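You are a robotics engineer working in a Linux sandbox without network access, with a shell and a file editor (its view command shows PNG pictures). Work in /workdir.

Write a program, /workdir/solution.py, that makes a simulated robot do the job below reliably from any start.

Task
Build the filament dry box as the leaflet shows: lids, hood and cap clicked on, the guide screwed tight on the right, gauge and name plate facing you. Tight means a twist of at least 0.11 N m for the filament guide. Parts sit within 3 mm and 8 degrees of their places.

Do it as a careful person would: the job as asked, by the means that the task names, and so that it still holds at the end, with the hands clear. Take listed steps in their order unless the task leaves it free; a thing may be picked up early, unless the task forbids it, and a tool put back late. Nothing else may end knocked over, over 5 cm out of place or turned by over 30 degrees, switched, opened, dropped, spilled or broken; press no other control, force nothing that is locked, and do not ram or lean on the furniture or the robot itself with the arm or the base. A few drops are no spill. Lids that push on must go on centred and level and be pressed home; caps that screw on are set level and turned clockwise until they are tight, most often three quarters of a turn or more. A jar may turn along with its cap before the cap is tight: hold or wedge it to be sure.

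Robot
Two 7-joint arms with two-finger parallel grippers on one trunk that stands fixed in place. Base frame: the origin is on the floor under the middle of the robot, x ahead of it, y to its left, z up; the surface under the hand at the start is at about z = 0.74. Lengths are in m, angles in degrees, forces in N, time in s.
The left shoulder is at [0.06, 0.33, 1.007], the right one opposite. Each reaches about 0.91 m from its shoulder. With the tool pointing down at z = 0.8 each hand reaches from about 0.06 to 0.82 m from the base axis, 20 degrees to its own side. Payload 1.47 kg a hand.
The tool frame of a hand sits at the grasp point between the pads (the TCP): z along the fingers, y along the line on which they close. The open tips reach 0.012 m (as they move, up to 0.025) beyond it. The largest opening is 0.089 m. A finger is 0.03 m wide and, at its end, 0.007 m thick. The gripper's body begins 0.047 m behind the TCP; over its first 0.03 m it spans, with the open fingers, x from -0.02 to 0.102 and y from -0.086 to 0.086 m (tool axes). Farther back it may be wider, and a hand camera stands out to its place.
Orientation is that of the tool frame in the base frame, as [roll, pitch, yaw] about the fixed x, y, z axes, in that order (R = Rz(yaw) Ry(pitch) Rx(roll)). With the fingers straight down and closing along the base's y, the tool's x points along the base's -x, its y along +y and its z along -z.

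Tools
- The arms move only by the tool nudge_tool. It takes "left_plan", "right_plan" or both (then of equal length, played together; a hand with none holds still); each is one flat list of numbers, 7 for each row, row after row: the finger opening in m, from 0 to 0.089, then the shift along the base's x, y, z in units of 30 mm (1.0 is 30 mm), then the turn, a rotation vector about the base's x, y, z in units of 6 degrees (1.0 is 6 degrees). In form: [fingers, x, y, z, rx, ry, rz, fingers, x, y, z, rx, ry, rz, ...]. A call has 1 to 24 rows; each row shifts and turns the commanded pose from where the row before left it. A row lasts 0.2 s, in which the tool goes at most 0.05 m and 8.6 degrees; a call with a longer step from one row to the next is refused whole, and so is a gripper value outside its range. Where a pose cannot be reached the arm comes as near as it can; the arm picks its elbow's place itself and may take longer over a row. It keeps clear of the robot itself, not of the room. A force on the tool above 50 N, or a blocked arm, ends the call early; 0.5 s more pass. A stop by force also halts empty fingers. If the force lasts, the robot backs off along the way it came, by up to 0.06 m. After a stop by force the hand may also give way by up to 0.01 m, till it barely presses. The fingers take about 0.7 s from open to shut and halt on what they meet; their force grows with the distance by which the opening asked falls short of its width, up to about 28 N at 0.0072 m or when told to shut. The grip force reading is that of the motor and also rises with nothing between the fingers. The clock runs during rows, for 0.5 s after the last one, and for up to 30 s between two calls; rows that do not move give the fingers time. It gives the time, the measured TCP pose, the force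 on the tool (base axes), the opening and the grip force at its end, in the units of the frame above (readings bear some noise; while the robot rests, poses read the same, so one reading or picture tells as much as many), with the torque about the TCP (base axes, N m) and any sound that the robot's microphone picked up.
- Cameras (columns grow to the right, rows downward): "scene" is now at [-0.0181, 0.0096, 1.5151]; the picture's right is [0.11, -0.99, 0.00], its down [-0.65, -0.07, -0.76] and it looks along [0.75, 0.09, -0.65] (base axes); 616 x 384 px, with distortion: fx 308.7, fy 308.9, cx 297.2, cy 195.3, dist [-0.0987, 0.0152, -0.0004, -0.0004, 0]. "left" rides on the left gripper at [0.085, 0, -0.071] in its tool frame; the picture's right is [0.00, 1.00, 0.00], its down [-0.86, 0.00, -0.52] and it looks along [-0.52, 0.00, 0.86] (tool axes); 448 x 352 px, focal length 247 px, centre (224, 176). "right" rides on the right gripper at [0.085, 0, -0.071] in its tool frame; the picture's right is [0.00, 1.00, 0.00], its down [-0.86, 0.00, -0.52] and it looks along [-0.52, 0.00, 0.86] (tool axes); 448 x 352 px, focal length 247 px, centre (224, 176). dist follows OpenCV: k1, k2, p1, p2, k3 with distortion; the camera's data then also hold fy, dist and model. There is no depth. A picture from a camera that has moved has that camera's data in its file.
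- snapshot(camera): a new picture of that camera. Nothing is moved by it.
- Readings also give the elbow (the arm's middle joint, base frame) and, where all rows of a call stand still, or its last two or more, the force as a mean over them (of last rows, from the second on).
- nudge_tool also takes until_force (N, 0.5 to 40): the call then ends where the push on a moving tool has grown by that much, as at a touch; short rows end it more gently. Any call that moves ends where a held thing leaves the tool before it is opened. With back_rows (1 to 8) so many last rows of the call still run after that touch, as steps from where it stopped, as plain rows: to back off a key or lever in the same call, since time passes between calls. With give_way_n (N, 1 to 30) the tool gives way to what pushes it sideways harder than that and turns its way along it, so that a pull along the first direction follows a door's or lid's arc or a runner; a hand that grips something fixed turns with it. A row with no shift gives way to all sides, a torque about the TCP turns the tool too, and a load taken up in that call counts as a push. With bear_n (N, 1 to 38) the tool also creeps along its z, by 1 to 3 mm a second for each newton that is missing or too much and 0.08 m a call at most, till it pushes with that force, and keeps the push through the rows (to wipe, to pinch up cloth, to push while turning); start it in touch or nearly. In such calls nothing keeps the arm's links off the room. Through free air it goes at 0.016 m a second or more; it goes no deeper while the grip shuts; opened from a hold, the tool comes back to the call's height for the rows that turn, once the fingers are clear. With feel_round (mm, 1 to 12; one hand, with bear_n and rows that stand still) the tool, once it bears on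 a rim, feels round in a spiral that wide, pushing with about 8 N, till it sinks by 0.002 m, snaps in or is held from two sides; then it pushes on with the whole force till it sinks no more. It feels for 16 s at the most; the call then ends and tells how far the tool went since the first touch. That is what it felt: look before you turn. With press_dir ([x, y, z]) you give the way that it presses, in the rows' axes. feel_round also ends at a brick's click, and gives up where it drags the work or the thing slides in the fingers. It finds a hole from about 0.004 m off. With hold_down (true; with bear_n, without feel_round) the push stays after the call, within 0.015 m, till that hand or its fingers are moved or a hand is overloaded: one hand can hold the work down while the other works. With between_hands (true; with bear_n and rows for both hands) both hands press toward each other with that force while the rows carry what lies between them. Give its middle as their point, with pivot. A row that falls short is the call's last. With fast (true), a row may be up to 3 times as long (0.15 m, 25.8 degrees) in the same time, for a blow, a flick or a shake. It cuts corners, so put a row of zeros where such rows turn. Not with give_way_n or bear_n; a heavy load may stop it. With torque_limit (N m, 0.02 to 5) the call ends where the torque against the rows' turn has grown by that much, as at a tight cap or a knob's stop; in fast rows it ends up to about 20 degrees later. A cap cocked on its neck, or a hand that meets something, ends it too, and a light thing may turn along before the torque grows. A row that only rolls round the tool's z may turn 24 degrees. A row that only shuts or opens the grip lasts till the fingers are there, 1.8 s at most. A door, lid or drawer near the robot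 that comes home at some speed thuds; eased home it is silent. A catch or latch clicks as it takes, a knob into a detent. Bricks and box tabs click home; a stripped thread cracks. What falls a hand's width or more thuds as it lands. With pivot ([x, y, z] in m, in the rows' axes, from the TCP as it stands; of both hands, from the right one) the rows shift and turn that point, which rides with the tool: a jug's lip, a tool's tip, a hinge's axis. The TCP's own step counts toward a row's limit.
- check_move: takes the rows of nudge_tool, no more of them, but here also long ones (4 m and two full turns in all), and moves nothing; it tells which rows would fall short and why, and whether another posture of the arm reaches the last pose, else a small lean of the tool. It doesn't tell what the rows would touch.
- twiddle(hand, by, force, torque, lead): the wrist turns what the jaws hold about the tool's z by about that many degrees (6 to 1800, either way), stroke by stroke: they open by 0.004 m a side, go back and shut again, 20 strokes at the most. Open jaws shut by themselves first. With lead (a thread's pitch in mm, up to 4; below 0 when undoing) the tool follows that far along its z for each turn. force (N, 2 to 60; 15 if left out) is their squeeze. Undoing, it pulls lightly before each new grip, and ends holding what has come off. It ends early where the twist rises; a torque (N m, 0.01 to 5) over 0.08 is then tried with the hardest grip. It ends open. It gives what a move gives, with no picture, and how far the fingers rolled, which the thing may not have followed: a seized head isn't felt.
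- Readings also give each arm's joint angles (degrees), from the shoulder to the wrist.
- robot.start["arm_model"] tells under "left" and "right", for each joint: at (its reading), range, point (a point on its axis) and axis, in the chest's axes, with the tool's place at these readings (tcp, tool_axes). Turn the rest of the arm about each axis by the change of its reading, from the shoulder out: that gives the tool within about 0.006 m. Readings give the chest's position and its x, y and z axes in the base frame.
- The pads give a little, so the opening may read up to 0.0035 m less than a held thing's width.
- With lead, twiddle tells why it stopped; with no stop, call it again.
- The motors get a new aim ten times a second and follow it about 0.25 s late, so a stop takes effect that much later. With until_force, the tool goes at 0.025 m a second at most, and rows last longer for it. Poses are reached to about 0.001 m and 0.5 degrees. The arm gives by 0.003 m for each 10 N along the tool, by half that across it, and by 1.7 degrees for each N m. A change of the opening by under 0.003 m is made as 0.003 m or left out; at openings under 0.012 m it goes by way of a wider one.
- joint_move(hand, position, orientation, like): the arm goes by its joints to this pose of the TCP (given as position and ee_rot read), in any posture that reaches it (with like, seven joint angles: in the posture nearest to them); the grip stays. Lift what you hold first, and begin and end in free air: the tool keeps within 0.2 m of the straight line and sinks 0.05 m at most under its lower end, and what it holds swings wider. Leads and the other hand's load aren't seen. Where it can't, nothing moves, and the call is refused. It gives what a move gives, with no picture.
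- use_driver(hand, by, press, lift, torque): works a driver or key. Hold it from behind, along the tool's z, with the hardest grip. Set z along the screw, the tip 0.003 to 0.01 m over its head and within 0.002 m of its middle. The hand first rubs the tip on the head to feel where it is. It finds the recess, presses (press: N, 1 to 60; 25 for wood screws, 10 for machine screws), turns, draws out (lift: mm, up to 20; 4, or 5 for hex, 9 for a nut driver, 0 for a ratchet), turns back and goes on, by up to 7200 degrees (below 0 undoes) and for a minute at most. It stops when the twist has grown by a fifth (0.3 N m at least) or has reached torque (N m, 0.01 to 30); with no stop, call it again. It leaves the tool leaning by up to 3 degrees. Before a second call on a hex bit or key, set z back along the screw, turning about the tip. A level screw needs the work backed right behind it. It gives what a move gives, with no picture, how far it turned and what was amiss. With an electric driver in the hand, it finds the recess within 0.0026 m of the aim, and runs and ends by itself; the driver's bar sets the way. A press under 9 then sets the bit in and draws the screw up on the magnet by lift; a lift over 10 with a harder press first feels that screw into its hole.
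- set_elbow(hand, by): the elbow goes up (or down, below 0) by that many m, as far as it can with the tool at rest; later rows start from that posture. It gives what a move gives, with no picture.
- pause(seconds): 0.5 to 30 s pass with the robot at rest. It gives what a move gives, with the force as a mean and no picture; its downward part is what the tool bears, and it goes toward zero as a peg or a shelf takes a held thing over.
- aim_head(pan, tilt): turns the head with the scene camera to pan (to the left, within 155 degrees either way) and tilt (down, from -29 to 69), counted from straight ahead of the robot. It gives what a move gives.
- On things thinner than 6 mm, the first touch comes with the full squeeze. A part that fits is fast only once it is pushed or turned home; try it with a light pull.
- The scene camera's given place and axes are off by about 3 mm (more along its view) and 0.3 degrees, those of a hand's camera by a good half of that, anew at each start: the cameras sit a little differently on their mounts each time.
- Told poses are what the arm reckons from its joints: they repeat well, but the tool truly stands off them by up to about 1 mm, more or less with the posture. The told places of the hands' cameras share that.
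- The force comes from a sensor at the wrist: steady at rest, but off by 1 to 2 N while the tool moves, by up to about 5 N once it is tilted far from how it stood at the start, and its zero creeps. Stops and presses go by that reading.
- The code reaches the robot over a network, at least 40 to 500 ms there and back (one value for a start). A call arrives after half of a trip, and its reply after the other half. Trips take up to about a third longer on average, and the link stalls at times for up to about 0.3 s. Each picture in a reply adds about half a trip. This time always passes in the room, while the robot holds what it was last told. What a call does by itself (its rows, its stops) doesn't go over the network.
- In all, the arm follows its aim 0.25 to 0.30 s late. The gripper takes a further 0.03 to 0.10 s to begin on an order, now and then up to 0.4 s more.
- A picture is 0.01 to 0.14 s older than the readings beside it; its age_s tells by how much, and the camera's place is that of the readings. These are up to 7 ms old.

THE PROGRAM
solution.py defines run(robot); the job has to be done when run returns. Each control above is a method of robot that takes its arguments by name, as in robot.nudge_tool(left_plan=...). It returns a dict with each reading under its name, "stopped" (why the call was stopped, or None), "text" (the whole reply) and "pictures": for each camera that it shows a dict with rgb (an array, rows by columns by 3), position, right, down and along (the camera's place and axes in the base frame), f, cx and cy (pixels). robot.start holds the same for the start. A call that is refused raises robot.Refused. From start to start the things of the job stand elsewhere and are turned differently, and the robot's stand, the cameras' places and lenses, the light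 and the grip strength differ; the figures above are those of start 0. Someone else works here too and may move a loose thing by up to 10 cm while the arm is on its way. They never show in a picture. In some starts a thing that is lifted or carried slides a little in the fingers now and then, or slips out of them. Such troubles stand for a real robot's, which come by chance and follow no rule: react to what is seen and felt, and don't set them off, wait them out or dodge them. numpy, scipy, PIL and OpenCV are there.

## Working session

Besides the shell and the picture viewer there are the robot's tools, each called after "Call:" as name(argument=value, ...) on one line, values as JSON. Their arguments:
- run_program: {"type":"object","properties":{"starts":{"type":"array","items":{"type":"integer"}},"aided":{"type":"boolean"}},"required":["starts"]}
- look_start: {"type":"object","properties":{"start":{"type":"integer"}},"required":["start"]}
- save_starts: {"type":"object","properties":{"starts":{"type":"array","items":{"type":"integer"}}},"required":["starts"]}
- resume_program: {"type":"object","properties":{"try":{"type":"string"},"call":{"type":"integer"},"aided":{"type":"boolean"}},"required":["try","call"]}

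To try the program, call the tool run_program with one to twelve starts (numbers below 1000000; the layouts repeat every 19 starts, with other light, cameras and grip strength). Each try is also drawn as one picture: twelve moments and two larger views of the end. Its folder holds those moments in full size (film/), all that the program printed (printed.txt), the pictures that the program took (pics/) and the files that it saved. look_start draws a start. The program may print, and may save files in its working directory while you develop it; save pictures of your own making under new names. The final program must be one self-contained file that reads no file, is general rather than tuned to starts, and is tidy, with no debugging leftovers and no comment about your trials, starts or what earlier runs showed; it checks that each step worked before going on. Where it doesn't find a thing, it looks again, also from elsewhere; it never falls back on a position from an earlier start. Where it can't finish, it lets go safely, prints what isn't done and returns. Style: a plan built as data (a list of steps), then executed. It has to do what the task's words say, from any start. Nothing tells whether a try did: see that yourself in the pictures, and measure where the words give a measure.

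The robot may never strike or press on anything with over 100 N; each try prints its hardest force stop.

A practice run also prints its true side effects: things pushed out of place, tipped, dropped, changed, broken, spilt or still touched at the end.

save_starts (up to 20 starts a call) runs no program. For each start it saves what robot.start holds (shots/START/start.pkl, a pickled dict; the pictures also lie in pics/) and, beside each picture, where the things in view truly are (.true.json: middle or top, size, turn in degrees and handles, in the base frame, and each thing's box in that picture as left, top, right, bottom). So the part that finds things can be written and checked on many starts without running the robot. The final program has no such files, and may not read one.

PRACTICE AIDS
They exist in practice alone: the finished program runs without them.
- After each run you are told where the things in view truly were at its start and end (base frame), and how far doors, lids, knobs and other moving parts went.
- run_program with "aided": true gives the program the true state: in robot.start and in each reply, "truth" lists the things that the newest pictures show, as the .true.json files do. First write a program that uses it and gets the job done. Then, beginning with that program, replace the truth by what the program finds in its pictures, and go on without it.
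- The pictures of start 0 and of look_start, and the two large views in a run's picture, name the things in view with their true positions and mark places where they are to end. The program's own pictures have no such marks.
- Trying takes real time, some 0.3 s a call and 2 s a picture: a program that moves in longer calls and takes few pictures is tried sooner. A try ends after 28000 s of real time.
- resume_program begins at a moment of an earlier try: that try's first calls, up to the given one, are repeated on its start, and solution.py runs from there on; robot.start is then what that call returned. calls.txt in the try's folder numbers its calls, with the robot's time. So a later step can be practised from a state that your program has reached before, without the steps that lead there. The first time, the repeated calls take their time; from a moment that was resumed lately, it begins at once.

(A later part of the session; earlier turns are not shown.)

```bash
cd /workdir; cat src/a_geom.py src/c_shape.py src/d_models.py src/d_parts.py
```

```text
import collections
import copy
import functools
import itertools

import cv2
import numpy as np
from scipy import ndimage
from scipy.spatial.transform import Rotation

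HANDS = ("left", "right")
X, Y, Z = np.eye(3)


class Trouble(Exception):
    """A step did not work out; the job looks again and tries once more."""


# ---------------------------------------------------------------- frames

def frame(p=(0, 0, 0), R=None):
    T = np.eye(4)
    T[:3, 3] = p
    if R is not None:
        T[:3, :3] = R
    return T


def turn(axis, degrees):
    return frame(R=Rotation.from_rotvec(np.asarray(axis, float) * np.radians(degrees)).as_matrix())


def shift(x=0.0, y=0.0, z=0.0):
    return frame((x, y, z))


def inverse(T):
    return frame(-T[:3, :3].T @ T[:3, 3], T[:3, :3].T)


def apply(T, points):
    return np.asarray(points, float) @ T[:3, :3].T + T[:3, 3]


def about(point, axis, degrees):
    return frame(point) @ turn(axis, degrees) @ frame(-np.asarray(point))


def unit(v):
    return v / (np.linalg.norm(v, axis=-1, keepdims=True) + 1e-12)


def angle_between(a, b):
    return float(np.degrees(np.arccos(np.clip(unit(a) @ unit(b), -1, 1))))


def swing(a, b):
    """Rotation vector, in degrees, of the least turn that brings the direction a to b."""
    return unit(np.cross(a, b)) * angle_between(a, b)


def heading(v):
    return float(np.degrees(np.arctan2(v[1], v[0])))


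def wrap(degrees, period=360.0):
    return (degrees + period / 2) % period - period / 2


def distance(A, B):
    return float(np.linalg.norm(A[:3, 3] - B[:3, 3]))


def twist_between(A, B):
    """Rotation vector, in degrees and base axes, that turns A into B."""
    return Rotation.from_matrix(B[:3, :3] @ A[:3, :3].T).as_rotvec(degrees=True)


def tool_axes(azimuth, lean):
    """Tool leaning `lean` from straight down toward `azimuth`, its camera on that side."""
    return turn(Z, azimuth) @ turn(Y, -lean) @ turn(X, 180)


# ---------------------------------------------------------------- solids

BARE, DARK, GREY, WHITE, RED, ORANGE, YELLOW, GREEN, TEAL, BLUE = (1 << bit for bit in range(10))


class Solid:
    """A box, or a cylinder or tube along its z, with its place in the owner's frame (metres).

    It looks "drawn" (its edges show), "plain" (they do not) or "glass" (it hides nothing either).
    """

    def __init__(self, is_round, T, half, look="drawn", bore=-1.0):
        self.is_round, self.T, self.half, self.look, self.bore = is_round, T, np.array(half, float), look, bore
        self.back = inverse(T)
        rims = np.vstack([circle(0, 0, z, half[0], half[0] / 3)[:, :3] for z in (-half[2], half[2])])
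        self.corners = apply(T, rims if is_round else self.half * list(itertools.product((-1, 1), repeat=3)))
        self.colour = self.tints = 0

    def clearance(self, points):
        p = np.abs(apply(self.back, points))
        if self.is_round:
            r = np.hypot(p[..., 0], p[..., 1])
            d = np.stack([np.maximum(r - self.half[0], self.bore - r), p[..., 2] - self.half[2]], axis=-1)
        else:
            d = p - self.half
        return np.linalg.norm(np.maximum(d, 0), axis=-1) + np.minimum(d.max(axis=-1), 0)

    def hides(self, eye, points, grow):
        """Whether the line of sight to each point runs through the solid."""
        o, half = apply(self.back, eye), self.half + grow
        d = apply(self.back, points) - o
        d = np.where(np.abs(d) < 1e-9, 1e-9, d)
        a, b = (-half - o) / d, (half - o) / d
        near, far = np.minimum(a, b).max(axis=1), np.maximum(a, b).min(axis=1)
        if self.is_round:
            dd, od = (d[:, :2] ** 2).sum(axis=1), d[:, :2] @ o[:2]
            root = np.sqrt(np.maximum(od ** 2 - dd * (o[:2] @ o[:2] - half[0] ** 2), 0))
            near, far = np.maximum(near, (-od - root) / dd), np.minimum(far, (-od + root) / dd)
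        return np.minimum(far, 1.0) > np.maximum(near, 0.0)

    def edges(self, eye, step):
        """Points on the edges and outline, with their directions."""
        r, _, h = self.half
        if self.is_round:
            e = apply(self.back, eye)
            runs = [circle(0, 0, z, radius, step) for z in (-h, h) for radius in (r, self.bore) if radius > 0]
            spread = np.arccos(min(1.0, r / max(np.hypot(e[0], e[1]), 1e-9)))
            for a in np.arctan2(e[1], e[0]) + np.array([-spread, spread]):
                runs.append(line((r * np.cos(a), r * np.sin(a), -h), (r * np.cos(a), r * np.sin(a), h), step))
        else:
            corners = self.half * list(itertools.product((-1, 1), repeat=3))
            runs = [line(a, b, step) for a, b in itertools.combinations(corners, 2) if (a != b).sum() == 1]
        runs = np.vstack(runs)
        return np.hstack([apply(self.T, runs[:, :3]), runs[:, 3:] @ self.T[:3, :3].T])

    def surface(self, step):
        """Points spread over the surface."""
        ticks = [np.linspace(-h, h, int(np.ceil(2 * h / step)) + 1) for h in self.half]
        p = np.array(list(itertools.product(*ticks)))
        p = p[(np.abs(p) >= self.half - 1e-9).any(axis=1)]
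        if self.is_round:
            p[:, :2] = unit(p[:, :2]) * np.abs(p[:, :2]).max(axis=1, keepdims=True)
        return apply(self.T, p)


def line(a, b, step):
    a, b = np.asarray(a, float), np.asarray(b, float)
    n = max(1, int(np.linalg.norm(b - a) / step))
    return np.hstack([a + (b - a) * ((np.arange(n) + 0.5) / n)[:, None], np.tile(unit(b - a), (n, 1))])


def circle(x, y, z, r, step):
    a = np.linspace(0, 2 * np.pi, max(12, int(2 * np.pi * r / step)), endpoint=False)
    return np.c_[x + r * np.cos(a), y + r * np.sin(a), z + 0 * a, -np.sin(a), np.cos(a), 0 * a]


def box(xs, ys, zs, look="drawn"):
    """A box from its extents in millimetres."""
    spans = np.array([xs, ys, zs], float) / 1000
    return Solid(False, frame(spans.mean(axis=1)), np.abs(spans[:, 1] - spans[:, 0]) / 2, look)


def cylinder(radius, zs, x=0.0, y=0.0, look="drawn", bore=-1000.0):
    """An upright cylinder from its measures in millimetres."""
    return Solid(True, frame(np.array([x, y, sum(zs) / 2]) / 1000),
                 np.array([radius, radius, abs(zs[1] - zs[0]) / 2]) / 1000, look, bore / 1000)


def drum(radius, xs, bore=-1000.0):
    """A cylinder that lies along x."""
    upright = cylinder(radius, xs, bore=bore)
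    return Solid(True, turn(Y, 90) @ upright.T, upright.half, bore=upright.bore)


def painted(colour, *solids, or_else=0):
    """Gives solids the colour by which they are found, and others that they may show as well."""
    for solid in solids:
        solid.colour, solid.tints = colour, colour | or_else
    return list(solids)


def rectangle(x, y, half_x, half_y, z):
    corners = [(x + a * half_x, y + b * half_y, z) for a, b in ((-1, -1), (1, -1), (1, 1), (-1, 1))]
    return list(zip(corners, corners[1:] + corners[:1]))


def walls(x, y, outer, inner, zs, look):
    """The four walls between two rectangles, given by their half sizes."""
    return [wall for s in (-1, 1) for wall in (
        box((x + s * inner[0], x + s * outer[0]), (y - outer[1], y + outer[1]), zs, look),
        box((x - outer[0], x + outer[0]), (y + s * inner[1], y + s * outer[1]), zs, look))]


class Shape:
    """Solids, and further lines (two ends) and level circles (x, y, z, radius) in millimetres."""

    def __init__(self, solids, lines=(), circles=(), clear=False):
        self.solids, self.clear = solids, clear
        self.coloured = [s for s in solids if s.colour]
        self.colours = {s.colour: s.tints for s in self.coloured}
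        self.lines = np.array(lines, float) / 1000
        self.circles = np.array(circles, float) / 1000
        self.corners = np.vstack([s.corners for s in solids])
        self.low, self.high = self.corners.min(axis=0), self.corners.max(axis=0)
        self.middle = (self.low + self.high) / 2
        self.radius = np.linalg.norm(self.corners - self.middle, axis=1).max()

    def clearance(self, T, points):
        local = apply(inverse(T), points)
        return np.min([s.clearance(local) for s in self.solids], axis=0)

    def hides(self, T, eye, points, grow):
        back = inverse(T)
        eye, points = apply(back, eye), apply(back, points)
        return np.any([s.hides(eye, points, grow) for s in self.solids if s.look != "glass"], axis=0)

    def edges(self, T, eye, step):
        local_eye = apply(inverse(T), eye)
        runs = [s.edges(local_eye, step) for s in self.solids if s.look == "drawn"]
        runs += [line(a, b, step) for a, b in self.lines] + [circle(*c, step) for c in self.circles]
        runs = np.vstack(runs)
        return apply(T, runs[:, :3]), runs[:, 3:] @ T[:3, :3].T

    def surface(self, step):
        return np.vstack([s.surface(step) for s in self.solids])


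# ---------------------------------------------------------------- the hand

TABLE = 0.74
OPEN = 0.089
MOUNT = frame((0.085, 0, -0.071), np.array([[0, 1, 0], [-0.85535, 0, -0.51805], [-0.51805, 0, 0.85535]]).T)


def finger_tip(gap):
    """How far the finger tips reach beyond the TCP; they swing on links."""
    return float(np.sqrt(0.055 ** 2 - (gap / 2 - 0.009) ** 2) - 0.030)


def hand_parts(gap):
    """The solids of a hand at this opening, each with the room it is to keep and its grain."""
    g, t = gap * 500, finger_tip(gap) * 1000
    parts = [(cylinder(57, (-160, -76)), 0.006, 0.016), (box((50, 103), (-22, 22), (-100, -47)), 0.006, 0.014)]
    for s in (-1, 1):
        parts += [(box((-15, 15), (s * g, s * (g + 7.5)), (t - 14, t)), 0.001, 0.005),
                  (box((-15, 15), (s * g, s * (g + 12)), (t - 37, t - 14)), 0.001, 0.008),
                  (box((-20, 20), (s * g, s * (g + 22)), (t - 51, t - 37)), 0.002, 0.014),
                  (box((-20, 20), (s * g, s * (g + 39)), (-76, t - 51)), 0.003, 0.014)]
    return parts


@functools.lru_cache(None)
def hand_points(gap):
    clouds = [(solid.surface(grain), room) for solid, room, grain in hand_parts(gap)]
    return np.vstack([c for c, _ in clouds]), np.hstack([np.full(len(c), room) for c, room in clouds])


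def finger_shape(gap):
    return Shape([solid for solid, _, _ in hand_parts(gap)[2:]])


def finger_outline(gap):
    """The edges of the finger tips as the hand's own camera sees them."""
    g, t = gap * 500, finger_tip(gap) * 1000 - 1.4
    lines = []
    for s in (-1, 1):
        inner, outer = s * g, s * (g + 7.5)
        lines += [[(14.8, s * (g + 2), t - 0.25), (14.8, outer, t - 0.25)], [(12, inner, t), (-12, inner, t)],
                  [(-14.6, inner, t - 2), (-14.6, inner, t - 26)], [(14.8, outer, t), (14.8, outer, t - 13)]]
    return Shape([box((-1, 1), (-1, 1), (t - 1, t), "plain")], lines, clear=True)


# ---------------------------------------------------------------- the parts

Grasp = collections.namedtuple("Grasp", "T width cost")


def pinches(at, width, reach, leans, depth=3.0, cost=0.0, sides=(0, 180)):
    """Grasps that close along the y of the frame `at` on its origin, coming from its z.

    The lowest corner of the pads ends `reach` mm past that origin, at each lean of the tool.
    """
    grasps = []
    for side, lean in itertools.product(sides, leans):
        sin, cos = abs(np.sin(np.radians(lean))), max(np.cos(np.radians(lean)), 1e-3)
        deep = np.clip((reach - 15 * sin) / cos, depth, reach)
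        aside = np.sign(lean) * np.clip((reach - deep * cos) / max(sin, 1e-3) - 15, -11, 0)
        pad = shift(aside / 1000, 0, finger_tip(width / 1000) - deep / 1000)
        grasps.append(Grasp(at @ tool_axes(side, lean) @ inverse(pad), width / 1000, cost + abs(lean - 15) / 60))
    return grasps


def presses(height, leans=(12, 20, 30, 40, 50, 60)):
    """Poses in which the lower edge of the shut finger tips lies just over the middle of a top."""
    edge = shift(-0.015, 0, finger_tip(0))
    return [Grasp(mm(z=height + 4) @ tool_axes(0, lean) @ inverse(edge), 0.0, lean / 60) for lean in leans]


def mm(x=0.0, y=0.0, z=0.0):
    return shift(x / 1000, y / 1000, z / 1000)


class Kind:
    """A sort of part: its shape, the turns that leave it the same, and the ways to grip it.

    `rests` are the ways it can lie on the table, and `yaws` the headings that a search tells apart.
    It stands `proud` of its seat by so many millimetres until it is clicked or screwed home.
    """

    def __init__(self, name, shape, turns=(frame(),), grasps=(), axis=None, hauls=(), rests=(frame(),),
                 yaws=range(0, 180, 15), proud=0.0):
        self.name, self.shape, self.turns, self.axis = name, shape, np.array(turns), axis
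        self.grasps, self.hauls, self.yaws, self.proud = grasps, hauls, yaws, proud
        self.rests = [shift(z=TABLE - (shape.corners @ R[2, :3]).min()) @ R for R in rests]
        self.points = shape.surface(min(0.012, shape.radius / 4))

    def stands_round(self, T):
        """Whether a turn about the vertical leaves the part the same in this pose."""
        return self.axis is not None and abs(T[2, :3] @ self.axis) > 0.99


def foot_shape():
    solids = painted(DARK, box((-54.7, 54.8), (-106.5, 106.5), (0, 10), "plain"),
                     box((-74.8, -54), (-107.5, 107.5), (0, 9)), or_else=GREY)
    lines, circles = rectangle(0, 0, 49.4, 101.4, 10), []
    for x, y, outer, inner, top, lip in ((0, 0, (54.8, 106.5), (49.4, 101.4), 17, 14.4),
                                         (-26, -75, (10.6, 20.6), (7.4, 17.4), 17.8, 16.3),
                                         (-65.8, 0, (7.6, 28.5), (4.7, 25.4), 16.3, 14.8)):
        solids += walls(x, y, outer, inner, (9, lip), "plain")
        solids += walls(x, y, outer, np.array(outer) - 1.5, (lip, top), "plain")
        lines += rectangle(x, y, *outer, top) + rectangle(x, y, *inner, lip)
    lines += rectangle(0, 0, 55.5, 107.8, 1)
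    for x, y in RINGS:
        solids.append(cylinder(18.6, (10, 17.7), x, y, "glass", bore=15.5))
        circles += [(x, y, 17.7, 18.6), (x, y, 15.7, 15.5)]
    for x, y in itertools.product((-31, 31), (-34, 34)):
        solids += [box((x - 3, x + 3), (y + s * 4.5, y + s * 10), (10, 31.5)) for s in (-1, 1)]
        solids.append(box((x - 3, x + 3), (y - 10, y + 10), (10, 22.5)))
    return Shape(solids, lines, circles)


def hood_shape():
    outer, inner = (48.4, 100.3), (46.4, 98.3)
    solids = painted(ORANGE, box((-7.8, 7.8), (-29.2, 29.2), (149.6, 172)))
    solids += painted(DARK, box((-48.4, 48.4), (-100.3, 100.3), (147.6, 149.6)), or_else=GREY)
    solids += painted(YELLOW, cylinder(9, (149.6, 153), 0, -71.8), cylinder(4, (153, 163), 0, -71.8), or_else=ORANGE)
    solids += [box((a * 45.4, a * 48.4), (b * 97.3, b * 100.3), (9.5, 147.6)) for a in (-1, 1) for b in (-1, 1)]
    solids += walls(0, 0, outer, inner, (0, 9.5), "plain") + walls(0, 0, outer, inner, (9.5, 147.6), "glass")
    return Shape(solids, rectangle(0, 0, *outer, 0) + rectangle(0, 0, *outer, 9.5))


RINGS = ((22, 77), (22, -77), (-22, 77))
ROUND = [turn(Z, a) for a in range(0, 360, 15)]
LEANS = (0, 8, 15, 22, 30, 38, 45)
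CROSSWISE = turn(Z, 90)

ROUND_RESTS = (frame(), turn(Y, 90))
BLOCK_RESTS = (frame(), turn(Y, 90), turn(X, 90))

FOOT = Kind("foot", foot_shape(), yaws=range(-75, 91, 15))
ROLLER = Kind("roller",
              Shape(painted(ORANGE, drum(10, (-24, 24)), drum(14, (-26.5, -24)), drum(14, (24, 26.5))) + [drum(4, (-34, 34))]),
              [turn(Z, 0), turn(Z, 180)], pinches(frame(), 20, 13, (0, 8, 15, 21, 26), sides=(0,)), X,
              rests=(mm(z=8.5), frame()))
POT = Kind("pot", Shape(painted(WHITE | GREY, cylinder(15, (0, 33.5)), cylinder(12, (33.5, 39.5)), or_else=ORANGE)
                        + painted(ORANGE, cylinder(9.3, (39.4, 39.5)))),
           ROUND, pinches(mm(z=27), 30, 10, LEANS, sides=(0,)), Z, rests=ROUND_RESTS, yaws=range(0, 360, 15))
LID = Kind("lid", Shape(painted(TEAL, cylinder(15.45, (0, 10.3))) + [cylinder(14.8, (10.3, 10.9))],
                        circles=[(0, 0, 10.9, r + side) for r in (3.1, 6.6, 10.1) for side in (-0.5, 0.5)]),
           ROUND, pinches(mm(z=8), 31.2, 6.3, LEANS, sides=(0,)), Z, rests=ROUND_RESTS, proud=1.2)
GAUGE = Kind("gauge", Shape(painted(WHITE | GREY, box((-7, 7), (-17, 17), (0, 32)))),
             grasps=pinches(mm(z=26) @ CROSSWISE, 14, 12, (-15, 0, 15, 30), cost=0.1)
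             + pinches(mm(z=28), 34, 6.5, (-15,) + LEANS), rests=BLOCK_RESTS)
PLATE = Kind("name plate", Shape(painted(YELLOW, box((-4, 4), (-25, 25), (0, 24)))),
             grasps=pinches(mm(z=18) @ CROSSWISE, 8, 7, (-15, 0, 15, 30))
             + pinches(mm(z=18), 50, 9, (-15,) + LEANS), rests=BLOCK_RESTS)
SPOOL = Kind("spool", Shape(painted(GREEN, drum(52, (-19, 19), 26))
                            + painted(GREEN, drum(60, (-22, -19), 26), drum(60, (19, 22), 26), or_else=DARK)),
             [turn(Z, a) @ turn(X, b) for a in (0, 180) for b in range(-60, 61, 20)],
             pinches(mm(z=45) @ CROSSWISE, 44, 15, (0,), sides=(0,))
             + [g for s in (-1, 1) for g in pinches(mm(-20.5, s * 38.8), 42.4, 18.3, (60,), 12.4, -0.3, (0,))], X,
             rests=(mm(z=6), turn(Y, 90)))
HOOD = Kind("hood", hood_shape(),
            grasps=pinches(mm(z=164), 60, 12, range(-75, 76, 15), depth=8)
            + pinches(mm(z=169), 60, 11, (-90, 90), depth=10)
            + pinches(mm(z=164) @ CROSSWISE, 16, 12, (0, 15, 30), cost=0.2),
            hauls=[g for a in (-1, 1) for b in (-1, 1) for g in pinches(
                mm(a * 20, b * 99.5, 8) @ turn(X, 180) @ turn(Z, 90 + a * 90), 3, 16, (30, 42), 10, sides=(0,))]
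            + [g for a in (-20, 20) for g in pinches(mm(z=173) @ turn(Z, a), 61, 16, (90,), 16)],
            rests=(frame(), turn(Y, -90), turn(Y, 90)), yaws=range(0, 360, 15), proud=1.2)
GUIDE = Kind("guide", Shape(painted(BLUE, cylinder(11.8, (0, 11)), cylinder(13, (11, 21)), cylinder(5, (21, 30)))),
             ROUND, pinches(mm(z=16), 26, 11, LEANS, depth=5, sides=(0,)), Z, rests=ROUND_RESTS,
             yaws=range(0, 360, 15), proud=4.8)
CAP = Kind("cap", Shape(painted(RED, cylinder(8.95, (0, 14.6))) + [cylinder(7.5, (14.6, 16))]),
           ROUND, pinches(mm(z=11), 18, 8, LEANS, sides=(0,)), Z,
           rests=ROUND_RESTS, proud=1.2)

RACK = Kind("roller rack", Shape(painted(WHITE | GREY, box((-38, 38), (-60, 60), (0, 5)), or_else=DARK)
                                 + [box((a * 28, a * 35), (b * 24, b * 46), (5, 23), "plain")
                                    for a in (-1, 1) for b in (-1, 1)]))
SPOOL_HOLDER = Shape([box((-30, 30), (-52, 52), (-66, -39))])


class Thing:
    """A part and where it was last seen; once built in, its seat and whether it has been made fast."""

    def __init__(self, kind, T):
        self.kind, self.T = kind, T
        self.seat, self.fast, self.faced = None, False, False

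    @property
    def body(self):
        return self.kind.shape, self.T

    @property
    def centre(self):
        return apply(self.T, self.kind.shape.middle)
```

```bash
cd /workdir; cat src/e_view.py src/e_work.py
```

```text
# ---------------------------------------------------------------- pictures

class View:
    """A picture, its camera's frame (right, down, along) and what blocks its sight."""

    def __init__(self, picture):
        self.T = frame(picture["position"], np.array([picture["right"], picture["down"], picture["along"]]).T)
        self.blockers = []
        self.rgb = cv2.GaussianBlur(np.asarray(picture["rgb"], np.float32), (0, 0), 0.6)
        self.K = np.array([[picture["f"], 0, picture["cx"] - 0.5],
                           [0, picture.get("fy", picture["f"]), picture["cy"] - 0.5], [0, 0, 1]])
        self.dist = np.array(picture.get("dist", np.zeros(5)), float)

    def moved(self, T, blockers=()):
        view = copy.copy(self)
        view.T, view.blockers = T, list(blockers)
        return view

    @property
    def eye(self):
        return self.T[:3, 3]

    def project(self, points):
        c = apply(inverse(self.T), np.atleast_2d(points))
        n = c[:, :2] / np.maximum(c[:, 2:], 1e-3)
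        r2 = np.minimum((n ** 2).sum(axis=1, keepdims=True), 3.0)
        return n * (1 + self.dist[0] * r2 + self.dist[1] * r2 ** 2) * np.diag(self.K)[:2] + self.K[:2, 2]

    def on_level(self, pixels, z):
        """Where the rays through these pixels meet the level z."""
        n = cv2.undistortPoints(np.array(pixels, float).reshape(-1, 1, 2), self.K, self.dist)[:, 0]
        rays = np.c_[n, np.ones(len(n))] @ self.T[:3, :3].T
        return self.eye + rays * (z - self.eye[2]) / np.minimum(rays[:, 2:], -1e-3)

    def shows(self, points, others=(), border=3):
        """Which points are inside the picture and not behind a hand or one of `others`."""
        points = np.atleast_2d(points)
        uv = self.project(points)
        seen = ((uv >= border) & (uv < np.array(self.rgb.shape[1::-1]) - 1 - border)).all(axis=1)
        for shape, T in self.blockers:
            seen &= ~shape.hides(T, self.eye, points, 0.0012)
        for shape, T in others:
            seen &= ~shape.hides(T, self.eye, points, 0.0002)
        return seen

    def colours(self, uv, image=None):
        image = self.rgb if image is None else image
        uv = np.asarray(uv, np.float32)
        flat = uv.reshape(-1, uv.shape[-2], 2)
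        values = cv2.remap(image, flat[..., 0], flat[..., 1], cv2.INTER_LINEAR, borderMode=cv2.BORDER_REPLICATE)
        return values.reshape(uv.shape[:-1] + image.shape[2:])


class Outline:
    """The edges of a shape that a view can see, in the shape's own frame."""

    def __init__(self, view, shape, T, others):
        depth = np.linalg.norm(apply(T, shape.middle) - view.eye)
        points, along = shape.edges(T, view.eye, 2.5 * depth / view.K[0, 0])
        whole = np.ones(len(points), bool) if shape.clear else ~shape.hides(T, view.eye, points, -0.0002)
        keep = whole & view.shows(points, others)
        self.view, self.share = view, keep.sum() / max(whole.sum(), 1)
        self.points, self.along = apply(inverse(T), points[keep]), along[keep] @ T[:3, :3]


class Profile:
    """The contrast found across each edge point of an outline at one pose."""

    TICK = 0.5

    def __init__(self, outline, T, span):
        self.view = view = outline.view
        self.points = apply(T, outline.points)
        self.offsets = np.arange(-span, span + self.TICK / 2, self.TICK)
        self.uv = view.project(self.points)
        tangent = unit(view.project(apply(T, outline.points + 1e-4 * outline.along)) - self.uv)
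        self.normal = tangent[:, ::-1] * [1, -1]
        across = self.uv[:, None] + self.normal[:, None] * np.r_[-span - 0.5, self.offsets, span + 0.5][:, None]
        colour = sum(view.colours(across + k * tangent[:, None]) for k in (-1, 0, 1)) / 3
        level = ndimage.uniform_filter1d(colour.mean(axis=2), 13, axis=1)[:, 1:-1]
        self.contrast = np.linalg.norm(colour[:, 2:] - colour[:, :-2], axis=2) / (level + 25)
        self.merit = self.contrast ** 2 / (self.contrast ** 2 + 0.08 ** 2)

    def slopes(self, moves):
        """Pixels across the edge for one unit of each move."""
        return np.stack([((self.view.project(apply(m(0.01), self.points)) - self.uv) * self.normal).sum(axis=1) * 100
                         for m in moves], axis=1)

    def nearest_edge(self, width):
        """Offset of the likeliest edge across each point, and its weight."""
        c = self.contrast
        peak = (c[:, 1:-1] >= c[:, :-2]) & (c[:, 1:-1] > c[:, 2:])
        score = peak * np.sqrt(c[:, 1:-1]) * np.exp(-0.5 * (self.offsets[1:-1] / width) ** 2)
        rows, k = np.arange(len(c)), score.argmax(axis=1) + 1
        a, b, d = c[rows, k - 1], c[rows, k], c[rows, k + 1]
        offset = self.offsets[k] + self.TICK * np.clip(0.5 * (a - d) / np.minimum(a - 2 * b + d, -1e-9), -0.5, 0.5)
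        return offset, self.merit[rows, k] * (score.max(axis=1) > 0)


def slide(axis, reach):
    """A freedom of a fit: a shift along an axis, of about `reach` metres."""
    return lambda centre: lambda u: frame(np.asarray(axis) * reach * u)


def swivel(axis, reach):
    """A freedom of a fit: a turn about an axis through the thing, of about `reach` degrees."""
    return lambda centre: lambda u: about(centre, axis, reach * u)


Fit = collections.namedtuple("Fit", "T score share")


class Fitter:
    """Moves a shape within its freedoms until its edges lie on those of the views.

    Only the `wide` freedoms are searched; the `narrow` ones just take up what is left.
    """

    def __init__(self, views, shape, T, wide, narrow=(), others=()):
        self.views, self.shape, self.start, self.others, self.wide = views, shape, T, others, len(wide)
        self.moves = [freedom(apply(T, shape.middle)) for freedom in (*wide, *narrow)]

    def pose(self, amounts):
        return functools.reduce(lambda T, pair: pair[0](pair[1]) @ T, zip(self.moves, amounts), self.start)

    def outlines(self, amounts):
        found = [Outline(view, self.shape, self.pose(amounts), self.others) for view in self.views]
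        return [outline for outline in found if len(outline.points) >= 8]

    def peaks(self, outlines, amounts, scale, count):
        """The best few places on a grid round `amounts`."""
        profiles = [Profile(outline, self.pose(amounts), 9 + int(20 * scale ** 2)) for outline in outlines]
        slopes = np.vstack([p.slopes(self.moves[:self.wide]) for p in profiles])
        ticks = int(min(15, 2500 ** (1 / self.wide))) | 1
        grid = scale * np.array(list(itertools.product(np.linspace(-1, 1, ticks), repeat=self.wide)))
        coarse = scale * np.sqrt((slopes ** 2).mean(axis=0)).max() / (ticks - 1) / Profile.TICK
        merit = ndimage.gaussian_filter1d(np.vstack([p.merit for p in profiles]), max(0.7 * coarse, 0.5), axis=1)
        some = np.arange(0, len(merit), 1 + len(merit) // 500)
        index = np.rint(grid @ slopes[some].T / Profile.TICK + merit.shape[1] // 2).astype(int)
        score = merit[some, np.clip(index, 0, merit.shape[1] - 1)].mean(axis=1)
        top = ndimage.maximum_filter(score.reshape([ticks] * self.wide), 3).ravel() == score
        return [amounts + np.pad(grid[k], (0, len(amounts) - self.wide)) for k in np.argsort(-score * top)[:count]]

    def polish(self, outlines, amounts):
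        for width in (2.0, 1.3, 1.0, 0.8):
            profiles = [Profile(outline, self.pose(amounts), 5) for outline in outlines]
            offset, weight = np.hstack([p.nearest_edge(width) for p in profiles])
            slopes, step = np.vstack([p.slopes(self.moves) for p in profiles]), 0 * amounts
            for _ in range(4):
                w = weight / (1 + ((offset - slopes @ step) / (0.7 * width)) ** 2) ** 2
                step = np.linalg.solve(slopes.T @ (slopes * w[:, None]) + 4 * np.eye(len(step)),
                                       slopes.T @ (w * offset) - 4 * amounts)
            amounts = amounts + step
        offset, weight = np.hstack([Profile(o, self.pose(amounts), 3).nearest_edge(1.0) for o in outlines])
        return float(np.mean(weight * np.exp(-offset ** 2))), amounts

    def best(self):
        """The pose, the share of its edges that found contrast, and the share in sight."""
        none = np.zeros(len(self.moves))
        first, found = self.outlines(none), []
        for rough in [none] + (self.peaks(first, none, 1.0, 2) if first else []):
            outlines = first if rough is none else self.outlines(rough)
            if outlines:
                starts = [none] * (rough is none) + self.peaks(outlines, rough, 0.3, 2)
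                found += [self.polish(outlines, amounts) for amounts in starts]
        amounts = max(found, key=lambda f: f[0] * (1 - 0.03 * f[1] @ f[1]), default=(0, none))[1]
        outlines = self.outlines(amounts)
        if not outlines:
            return Fit(self.start, 0.0, 0.0)
        score, amounts = self.polish(outlines, amounts)
        return Fit(self.pose(amounts), score, max(outline.share for outline in outlines))


# ---------------------------------------------------------------- finding things by their colours

HUES = {RED: -4, ORANGE: -56, YELLOW: -82, GREEN: -149, TEAL: 180, BLUE: 135}
BARE_CHROMA = np.array([-0.18, -0.14])


def table_colour(views):
    """The logarithm of the table's colour in the pictures of one camera."""
    points = np.array([(x, y, TABLE) for x in np.arange(0.55, 0.9, 0.01) for y in np.arange(-0.5, 0.5, 0.01)])
    return np.median(np.vstack([np.log(view.colours(view.project(points)[:, None])[view.shows(points), 0] + 6)
                                for view in views]), axis=0)


class Patches:
    """A view sorted into colours. Things that have been found claim their pixels and hide what is lower."""

    def __init__(self, view, table):
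        self.view = view
        light = np.log(view.rgb + 6) - table
        away = light[..., [0, 2]] - light[..., [1]]
        chroma, level = away + BARE_CHROMA, light.mean(axis=2)
        strength, unlike = np.linalg.norm(chroma, axis=2), np.linalg.norm(away, axis=2)
        hue = np.degrees(np.arctan2(chroma[..., 1:], chroma[..., :1]))
        self.labels = np.select([(strength > 0.36) & (unlike > 0.25), unlike < strength, level > 0, level > -0.45],
                                [np.array(list(HUES))[np.abs(wrap(hue - list(HUES.values()))).argmin(axis=2)],
                                 BARE, WHITE, GREY], DARK).astype(np.uint16)
        self.cover = np.zeros(level.shape, np.float32)
        for shape, T in view.blockers:
            self.claim(shape, T, np.inf)

    def polygon(self, solid, T, origin=0):
        return cv2.convexHull(np.rint((self.view.project(apply(T, solid.corners)) - origin) * 16).astype(np.int32))

    def claim(self, shape, T, height=None):
        for solid in shape.solids:
            if (solid.colour or height) and apply(inverse(self.view.T) @ T, solid.T[:3, 3])[2] > 0.01:
                mask = cv2.fillConvexPoly(np.zeros(self.cover.shape, np.uint8), self.polygon(solid, T), 1, shift=4)
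                mask = (cv2.dilate(mask, np.ones((7, 7))) > 0) & (bool(height) | (self.labels & solid.colour > 0))
                self.labels[mask] = 0
                self.cover[mask] = np.maximum(self.cover[mask], height or apply(T, solid.corners)[:, 2].max())

    def blobs(self, colour, z, least):
        """Where the patches of a colour lie if they are at the level z, given their least area there."""
        mask = cv2.morphologyEx((self.labels & colour > 0).astype(np.uint8), cv2.MORPH_OPEN, np.ones((3, 3)))
        _, _, stats, centres = cv2.connectedComponentsWithStats(mask)
        points = self.view.on_level(centres, z)[1:]
        areas = stats[1:, cv2.CC_STAT_AREA] * ((points - self.view.eye) ** 2).sum(axis=1) / self.view.K[0, 0] ** 2
        return points[(areas > least) & (areas < 60 * least)]

    def compare(self, shape, T):
        """For each colour of a shape: the pixels that agree with it, those that could, and all of them."""
        uv = self.view.project(apply(T, shape.corners))
        low, high = np.floor(uv.min(axis=0)).astype(int) - 12, np.ceil(uv.max(axis=0)).astype(int) + 12
        a, b = np.maximum(low, 0), np.minimum(high, self.labels.shape[::-1])
        if (b - a < 13).any() or (high - low > 1500).any():
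            return np.zeros((len(shape.colours), 3))
        drawn, eye = np.zeros((high - low)[::-1], np.uint16), apply(inverse(T), self.view.eye)
        allowed = drawn.copy()
        for solid in sorted(shape.coloured, key=lambda solid: -abs(eye[2] - solid.T[2, 3])):
            polygon = self.polygon(solid, T, low)
            cv2.fillConvexPoly(drawn, polygon, solid.colour, shift=4)
            cv2.fillConvexPoly(allowed, polygon, solid.tints, shift=4)
        window, part = np.s_[a[1]:b[1], a[0]:b[0]], np.s_[a[1] - low[1]:b[1] - low[1], a[0] - low[0]:b[0] - low[0]]
        labels, plain = self.labels[window], self.cover[window] < apply(T, shape.middle)[2]
        agree, counts = labels & allowed[part] > 0, []
        for colour, tints in shape.colours.items():
            own = drawn == colour
            near = cv2.dilate(own[part].astype(np.uint8), np.ones((17, 17))) > 0
            counts.append(((own[part] & agree).sum(),
                           (own[part] & plain).sum() + (near & ~agree & (labels & tints > 0)).sum(), own.sum()))
        return np.array(counts, float)


def likeness(sights, shape, T):
    """How well a shape fills the patches of its colours, from 0 to 1."""
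    counts = np.array([sight.compare(shape, T) for sight in sights])
    agree, could = (counts[..., :2] / (counts[..., 2:] + 10)).sum(axis=0).T
    return float(np.mean(agree / (could + 0.4)))


def climb(sights, shape, T, shifts, turns, sizes=(4, 2, 1)):
    """Shifts and turns a shape along and about the given axes for as long as its likeness grows."""
    score = likeness(sights, shape, T)
    for size in sizes:
        for _ in range(8):
            before = score
            for axis, is_turn in [(a, False) for a in shifts] + [(a, True) for a in turns]:
                for sign in (size, -size):
                    step = sign * (0.001 + shape.radius / 50)
                    moved = (about(apply(T, shape.middle), axis, 3 * sign) if is_turn else frame(axis * step)) @ T
                    better = likeness(sights, shape, moved)
                    if better > score:
                        T, score = moved, better
                        break
            if score < before + 0.002:
                break
    return score, T


def guesses(sights, kind, rests, ground):
    """Poses in which a part might account for a patch of its most telling colour, with the sights that show them."""
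    solids = [solid for solid in kind.shape.coloured if solid.colour == kind.shape.coloured[0].colour]
    corners = np.vstack([solid.corners for solid in solids])
    middle, least = corners.mean(axis=0), np.prod(np.sort(np.ptp(corners, axis=0))[:2]) * 0.25
    for rest in rests:
        mark, places = apply(rest, middle), []
        for point in np.vstack([sight.blobs(solids[0].colour, mark[2], least) for sight in sights]):
            if ground.is_open(point) and all(np.linalg.norm(point - p) > 0.02 for p in places):
                places.append(point)
        yaws = (0,) if kind.stands_round(rest) else kind.yaws
        for point in places:
            near = sorted((s for s in sights if s.view.shows(point)[0]), key=lambda s: np.linalg.norm(s.view.eye - point))
            if near:
                yield near[:4], [frame(point) @ turn(Z, yaw) @ frame(-mark) @ rest for yaw in yaws]


Find = collections.namedtuple("Find", "score T sights")


def search(sights, kind, ground):
    """The poses in which a part may lie on the table, the likeliest first."""
    finds = []
    for near, poses in guesses(sights, kind, kind.rests, ground):
        scores = np.array([likeness(near, kind.shape, T) for T in poses])
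        peaks = (scores >= np.roll(scores, 1)) & (scores >= np.roll(scores, -1)) & (scores > max(0.1, 0.6 * scores.max()))
        for k in np.argsort(-scores * peaks)[:min(2, peaks.sum())]:
            finds.append(Find(*climb(near, kind.shape, poses[k], [X, Y], [Z] * (len(poses) > 1)), near))
    return sorted((f for f in finds if ground.is_open(apply(f.T, kind.shape.middle))), key=lambda find: -find.score)


def recognise(sights, kind, count, ground, bodies):
    """Finds up to `count` things of a kind by colour and edges, and claims their pixels."""
    finds, rough = [], search(sights, kind, ground)
    for score, T, near in rough[:4 * count + 2]:
        if score > max(0.2, 0.5 * rough[0].score):
            reach = 0.004 + kind.shape.radius / 12
            wide = [slide(X, reach), slide(Y, reach)] + [swivel(Z, 8)] * (not kind.stands_round(T))
            fit = Fitter([sight.view for sight in near[:2]], kind.shape, T, wide, others=bodies).best()
            finds.append(Find(np.sqrt(fit.score) * (1.0 if T[2, 2] > 0.9 else 0.85), fit.T, near))
    for _ in range(count):
        merit, T = max(((f.score * likeness(f.sights, kind.shape, f.T), f.T) for f in finds),
                       key=lambda pair: pair[0], default=(0, None))
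        if merit < 0.15:
            return
        for sight in sights:
            sight.claim(kind.shape, T)
        yield merit, T


class Ground:
    """A map of the table: how far it goes, and how high the clutter stands that is no part of the job."""

    CELL, CORNER, SIZE = 0.01, np.array([0.2, -1.0]), (120, 200)
    middle, radius = np.array([0.8, 0.0, TABLE]), 1.5

    def __init__(self, sights):
        self.cells = np.dstack([np.dstack(np.indices(self.SIZE)) * self.CELL + self.CORNER, np.full(self.SIZE, TABLE)])
        bare = cv2.morphologyEx((self.votes(sights, 0.0)[0] > 0).astype(np.uint8), cv2.MORPH_OPEN, np.ones((5, 5)))
        _, pieces, stats, _ = cv2.connectedComponentsWithStats(bare)
        rim = cv2.convexHull(cv2.findNonZero((pieces == 1 + stats[1:, cv2.CC_STAT_AREA].argmax()).astype(np.uint8)))
        self.table = cv2.fillConvexPoly(np.zeros(self.SIZE, np.uint8), rim, 1) > 0
        self.open, self.top = self.table, np.zeros(self.SIZE)

    def votes(self, sights, height):
        """How many views see bare table through each cell at this height, and how many see something unknown."""
        points, bare, unknown = self.cells.reshape(-1, 3) + height * Z, 0, 0
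        for sight in sights:
            uv = np.rint(sight.view.project(points)).astype(int)
            inside = ((uv >= 0) & (uv < sight.labels.shape[::-1])).all(axis=1)
            labels = sight.labels[uv[:, 1] * inside, uv[:, 0] * inside] * inside
            bare, unknown = bare + (labels == BARE), unknown + (labels > BARE)
        return bare.reshape(self.SIZE), unknown.reshape(self.SIZE)

    def shut_out_furniture(self, sights):
        """Rules out broad stretches where no table shows, like the leaflet with its pictures of the parts."""
        bare, unknown = self.votes(sights, 0.0)
        self.open = self.table & ~ndimage.binary_opening(((bare == 0) & (unknown > 0)) | ~self.table, np.ones((11, 11)))

    def add_clutter(self, sights, bodies):
        bare, unknown = self.votes(sights, 0.0)
        standing = ndimage.binary_erosion(self.table) & (bare == 0) & (unknown > 0)
        for shape, T in bodies:
            standing &= shape.clearance(T, self.cells) > 0.025
        standing = ndimage.binary_opening(standing, np.ones((3, 3)))
        for height in np.arange(0.02, 0.31, 0.02):
            self.top[ndimage.binary_dilation(standing, np.ones((3, 3)))] = TABLE + height
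            standing &= self.votes(sights, height)[0] == 0

    def index(self, points):
        cell = np.clip(np.rint((points[..., :2] - self.CORNER) / self.CELL), 0, np.array(self.SIZE) - 1).astype(int)
        return cell[..., 0], cell[..., 1]

    def is_open(self, points):
        return self.open[self.index(points)]

    def clearance(self, _, points):
        return points[..., 2] - self.top[self.index(points)]

    @staticmethod
    def hides(_, eye, points, grow):
        return np.zeros(len(points), bool)
```

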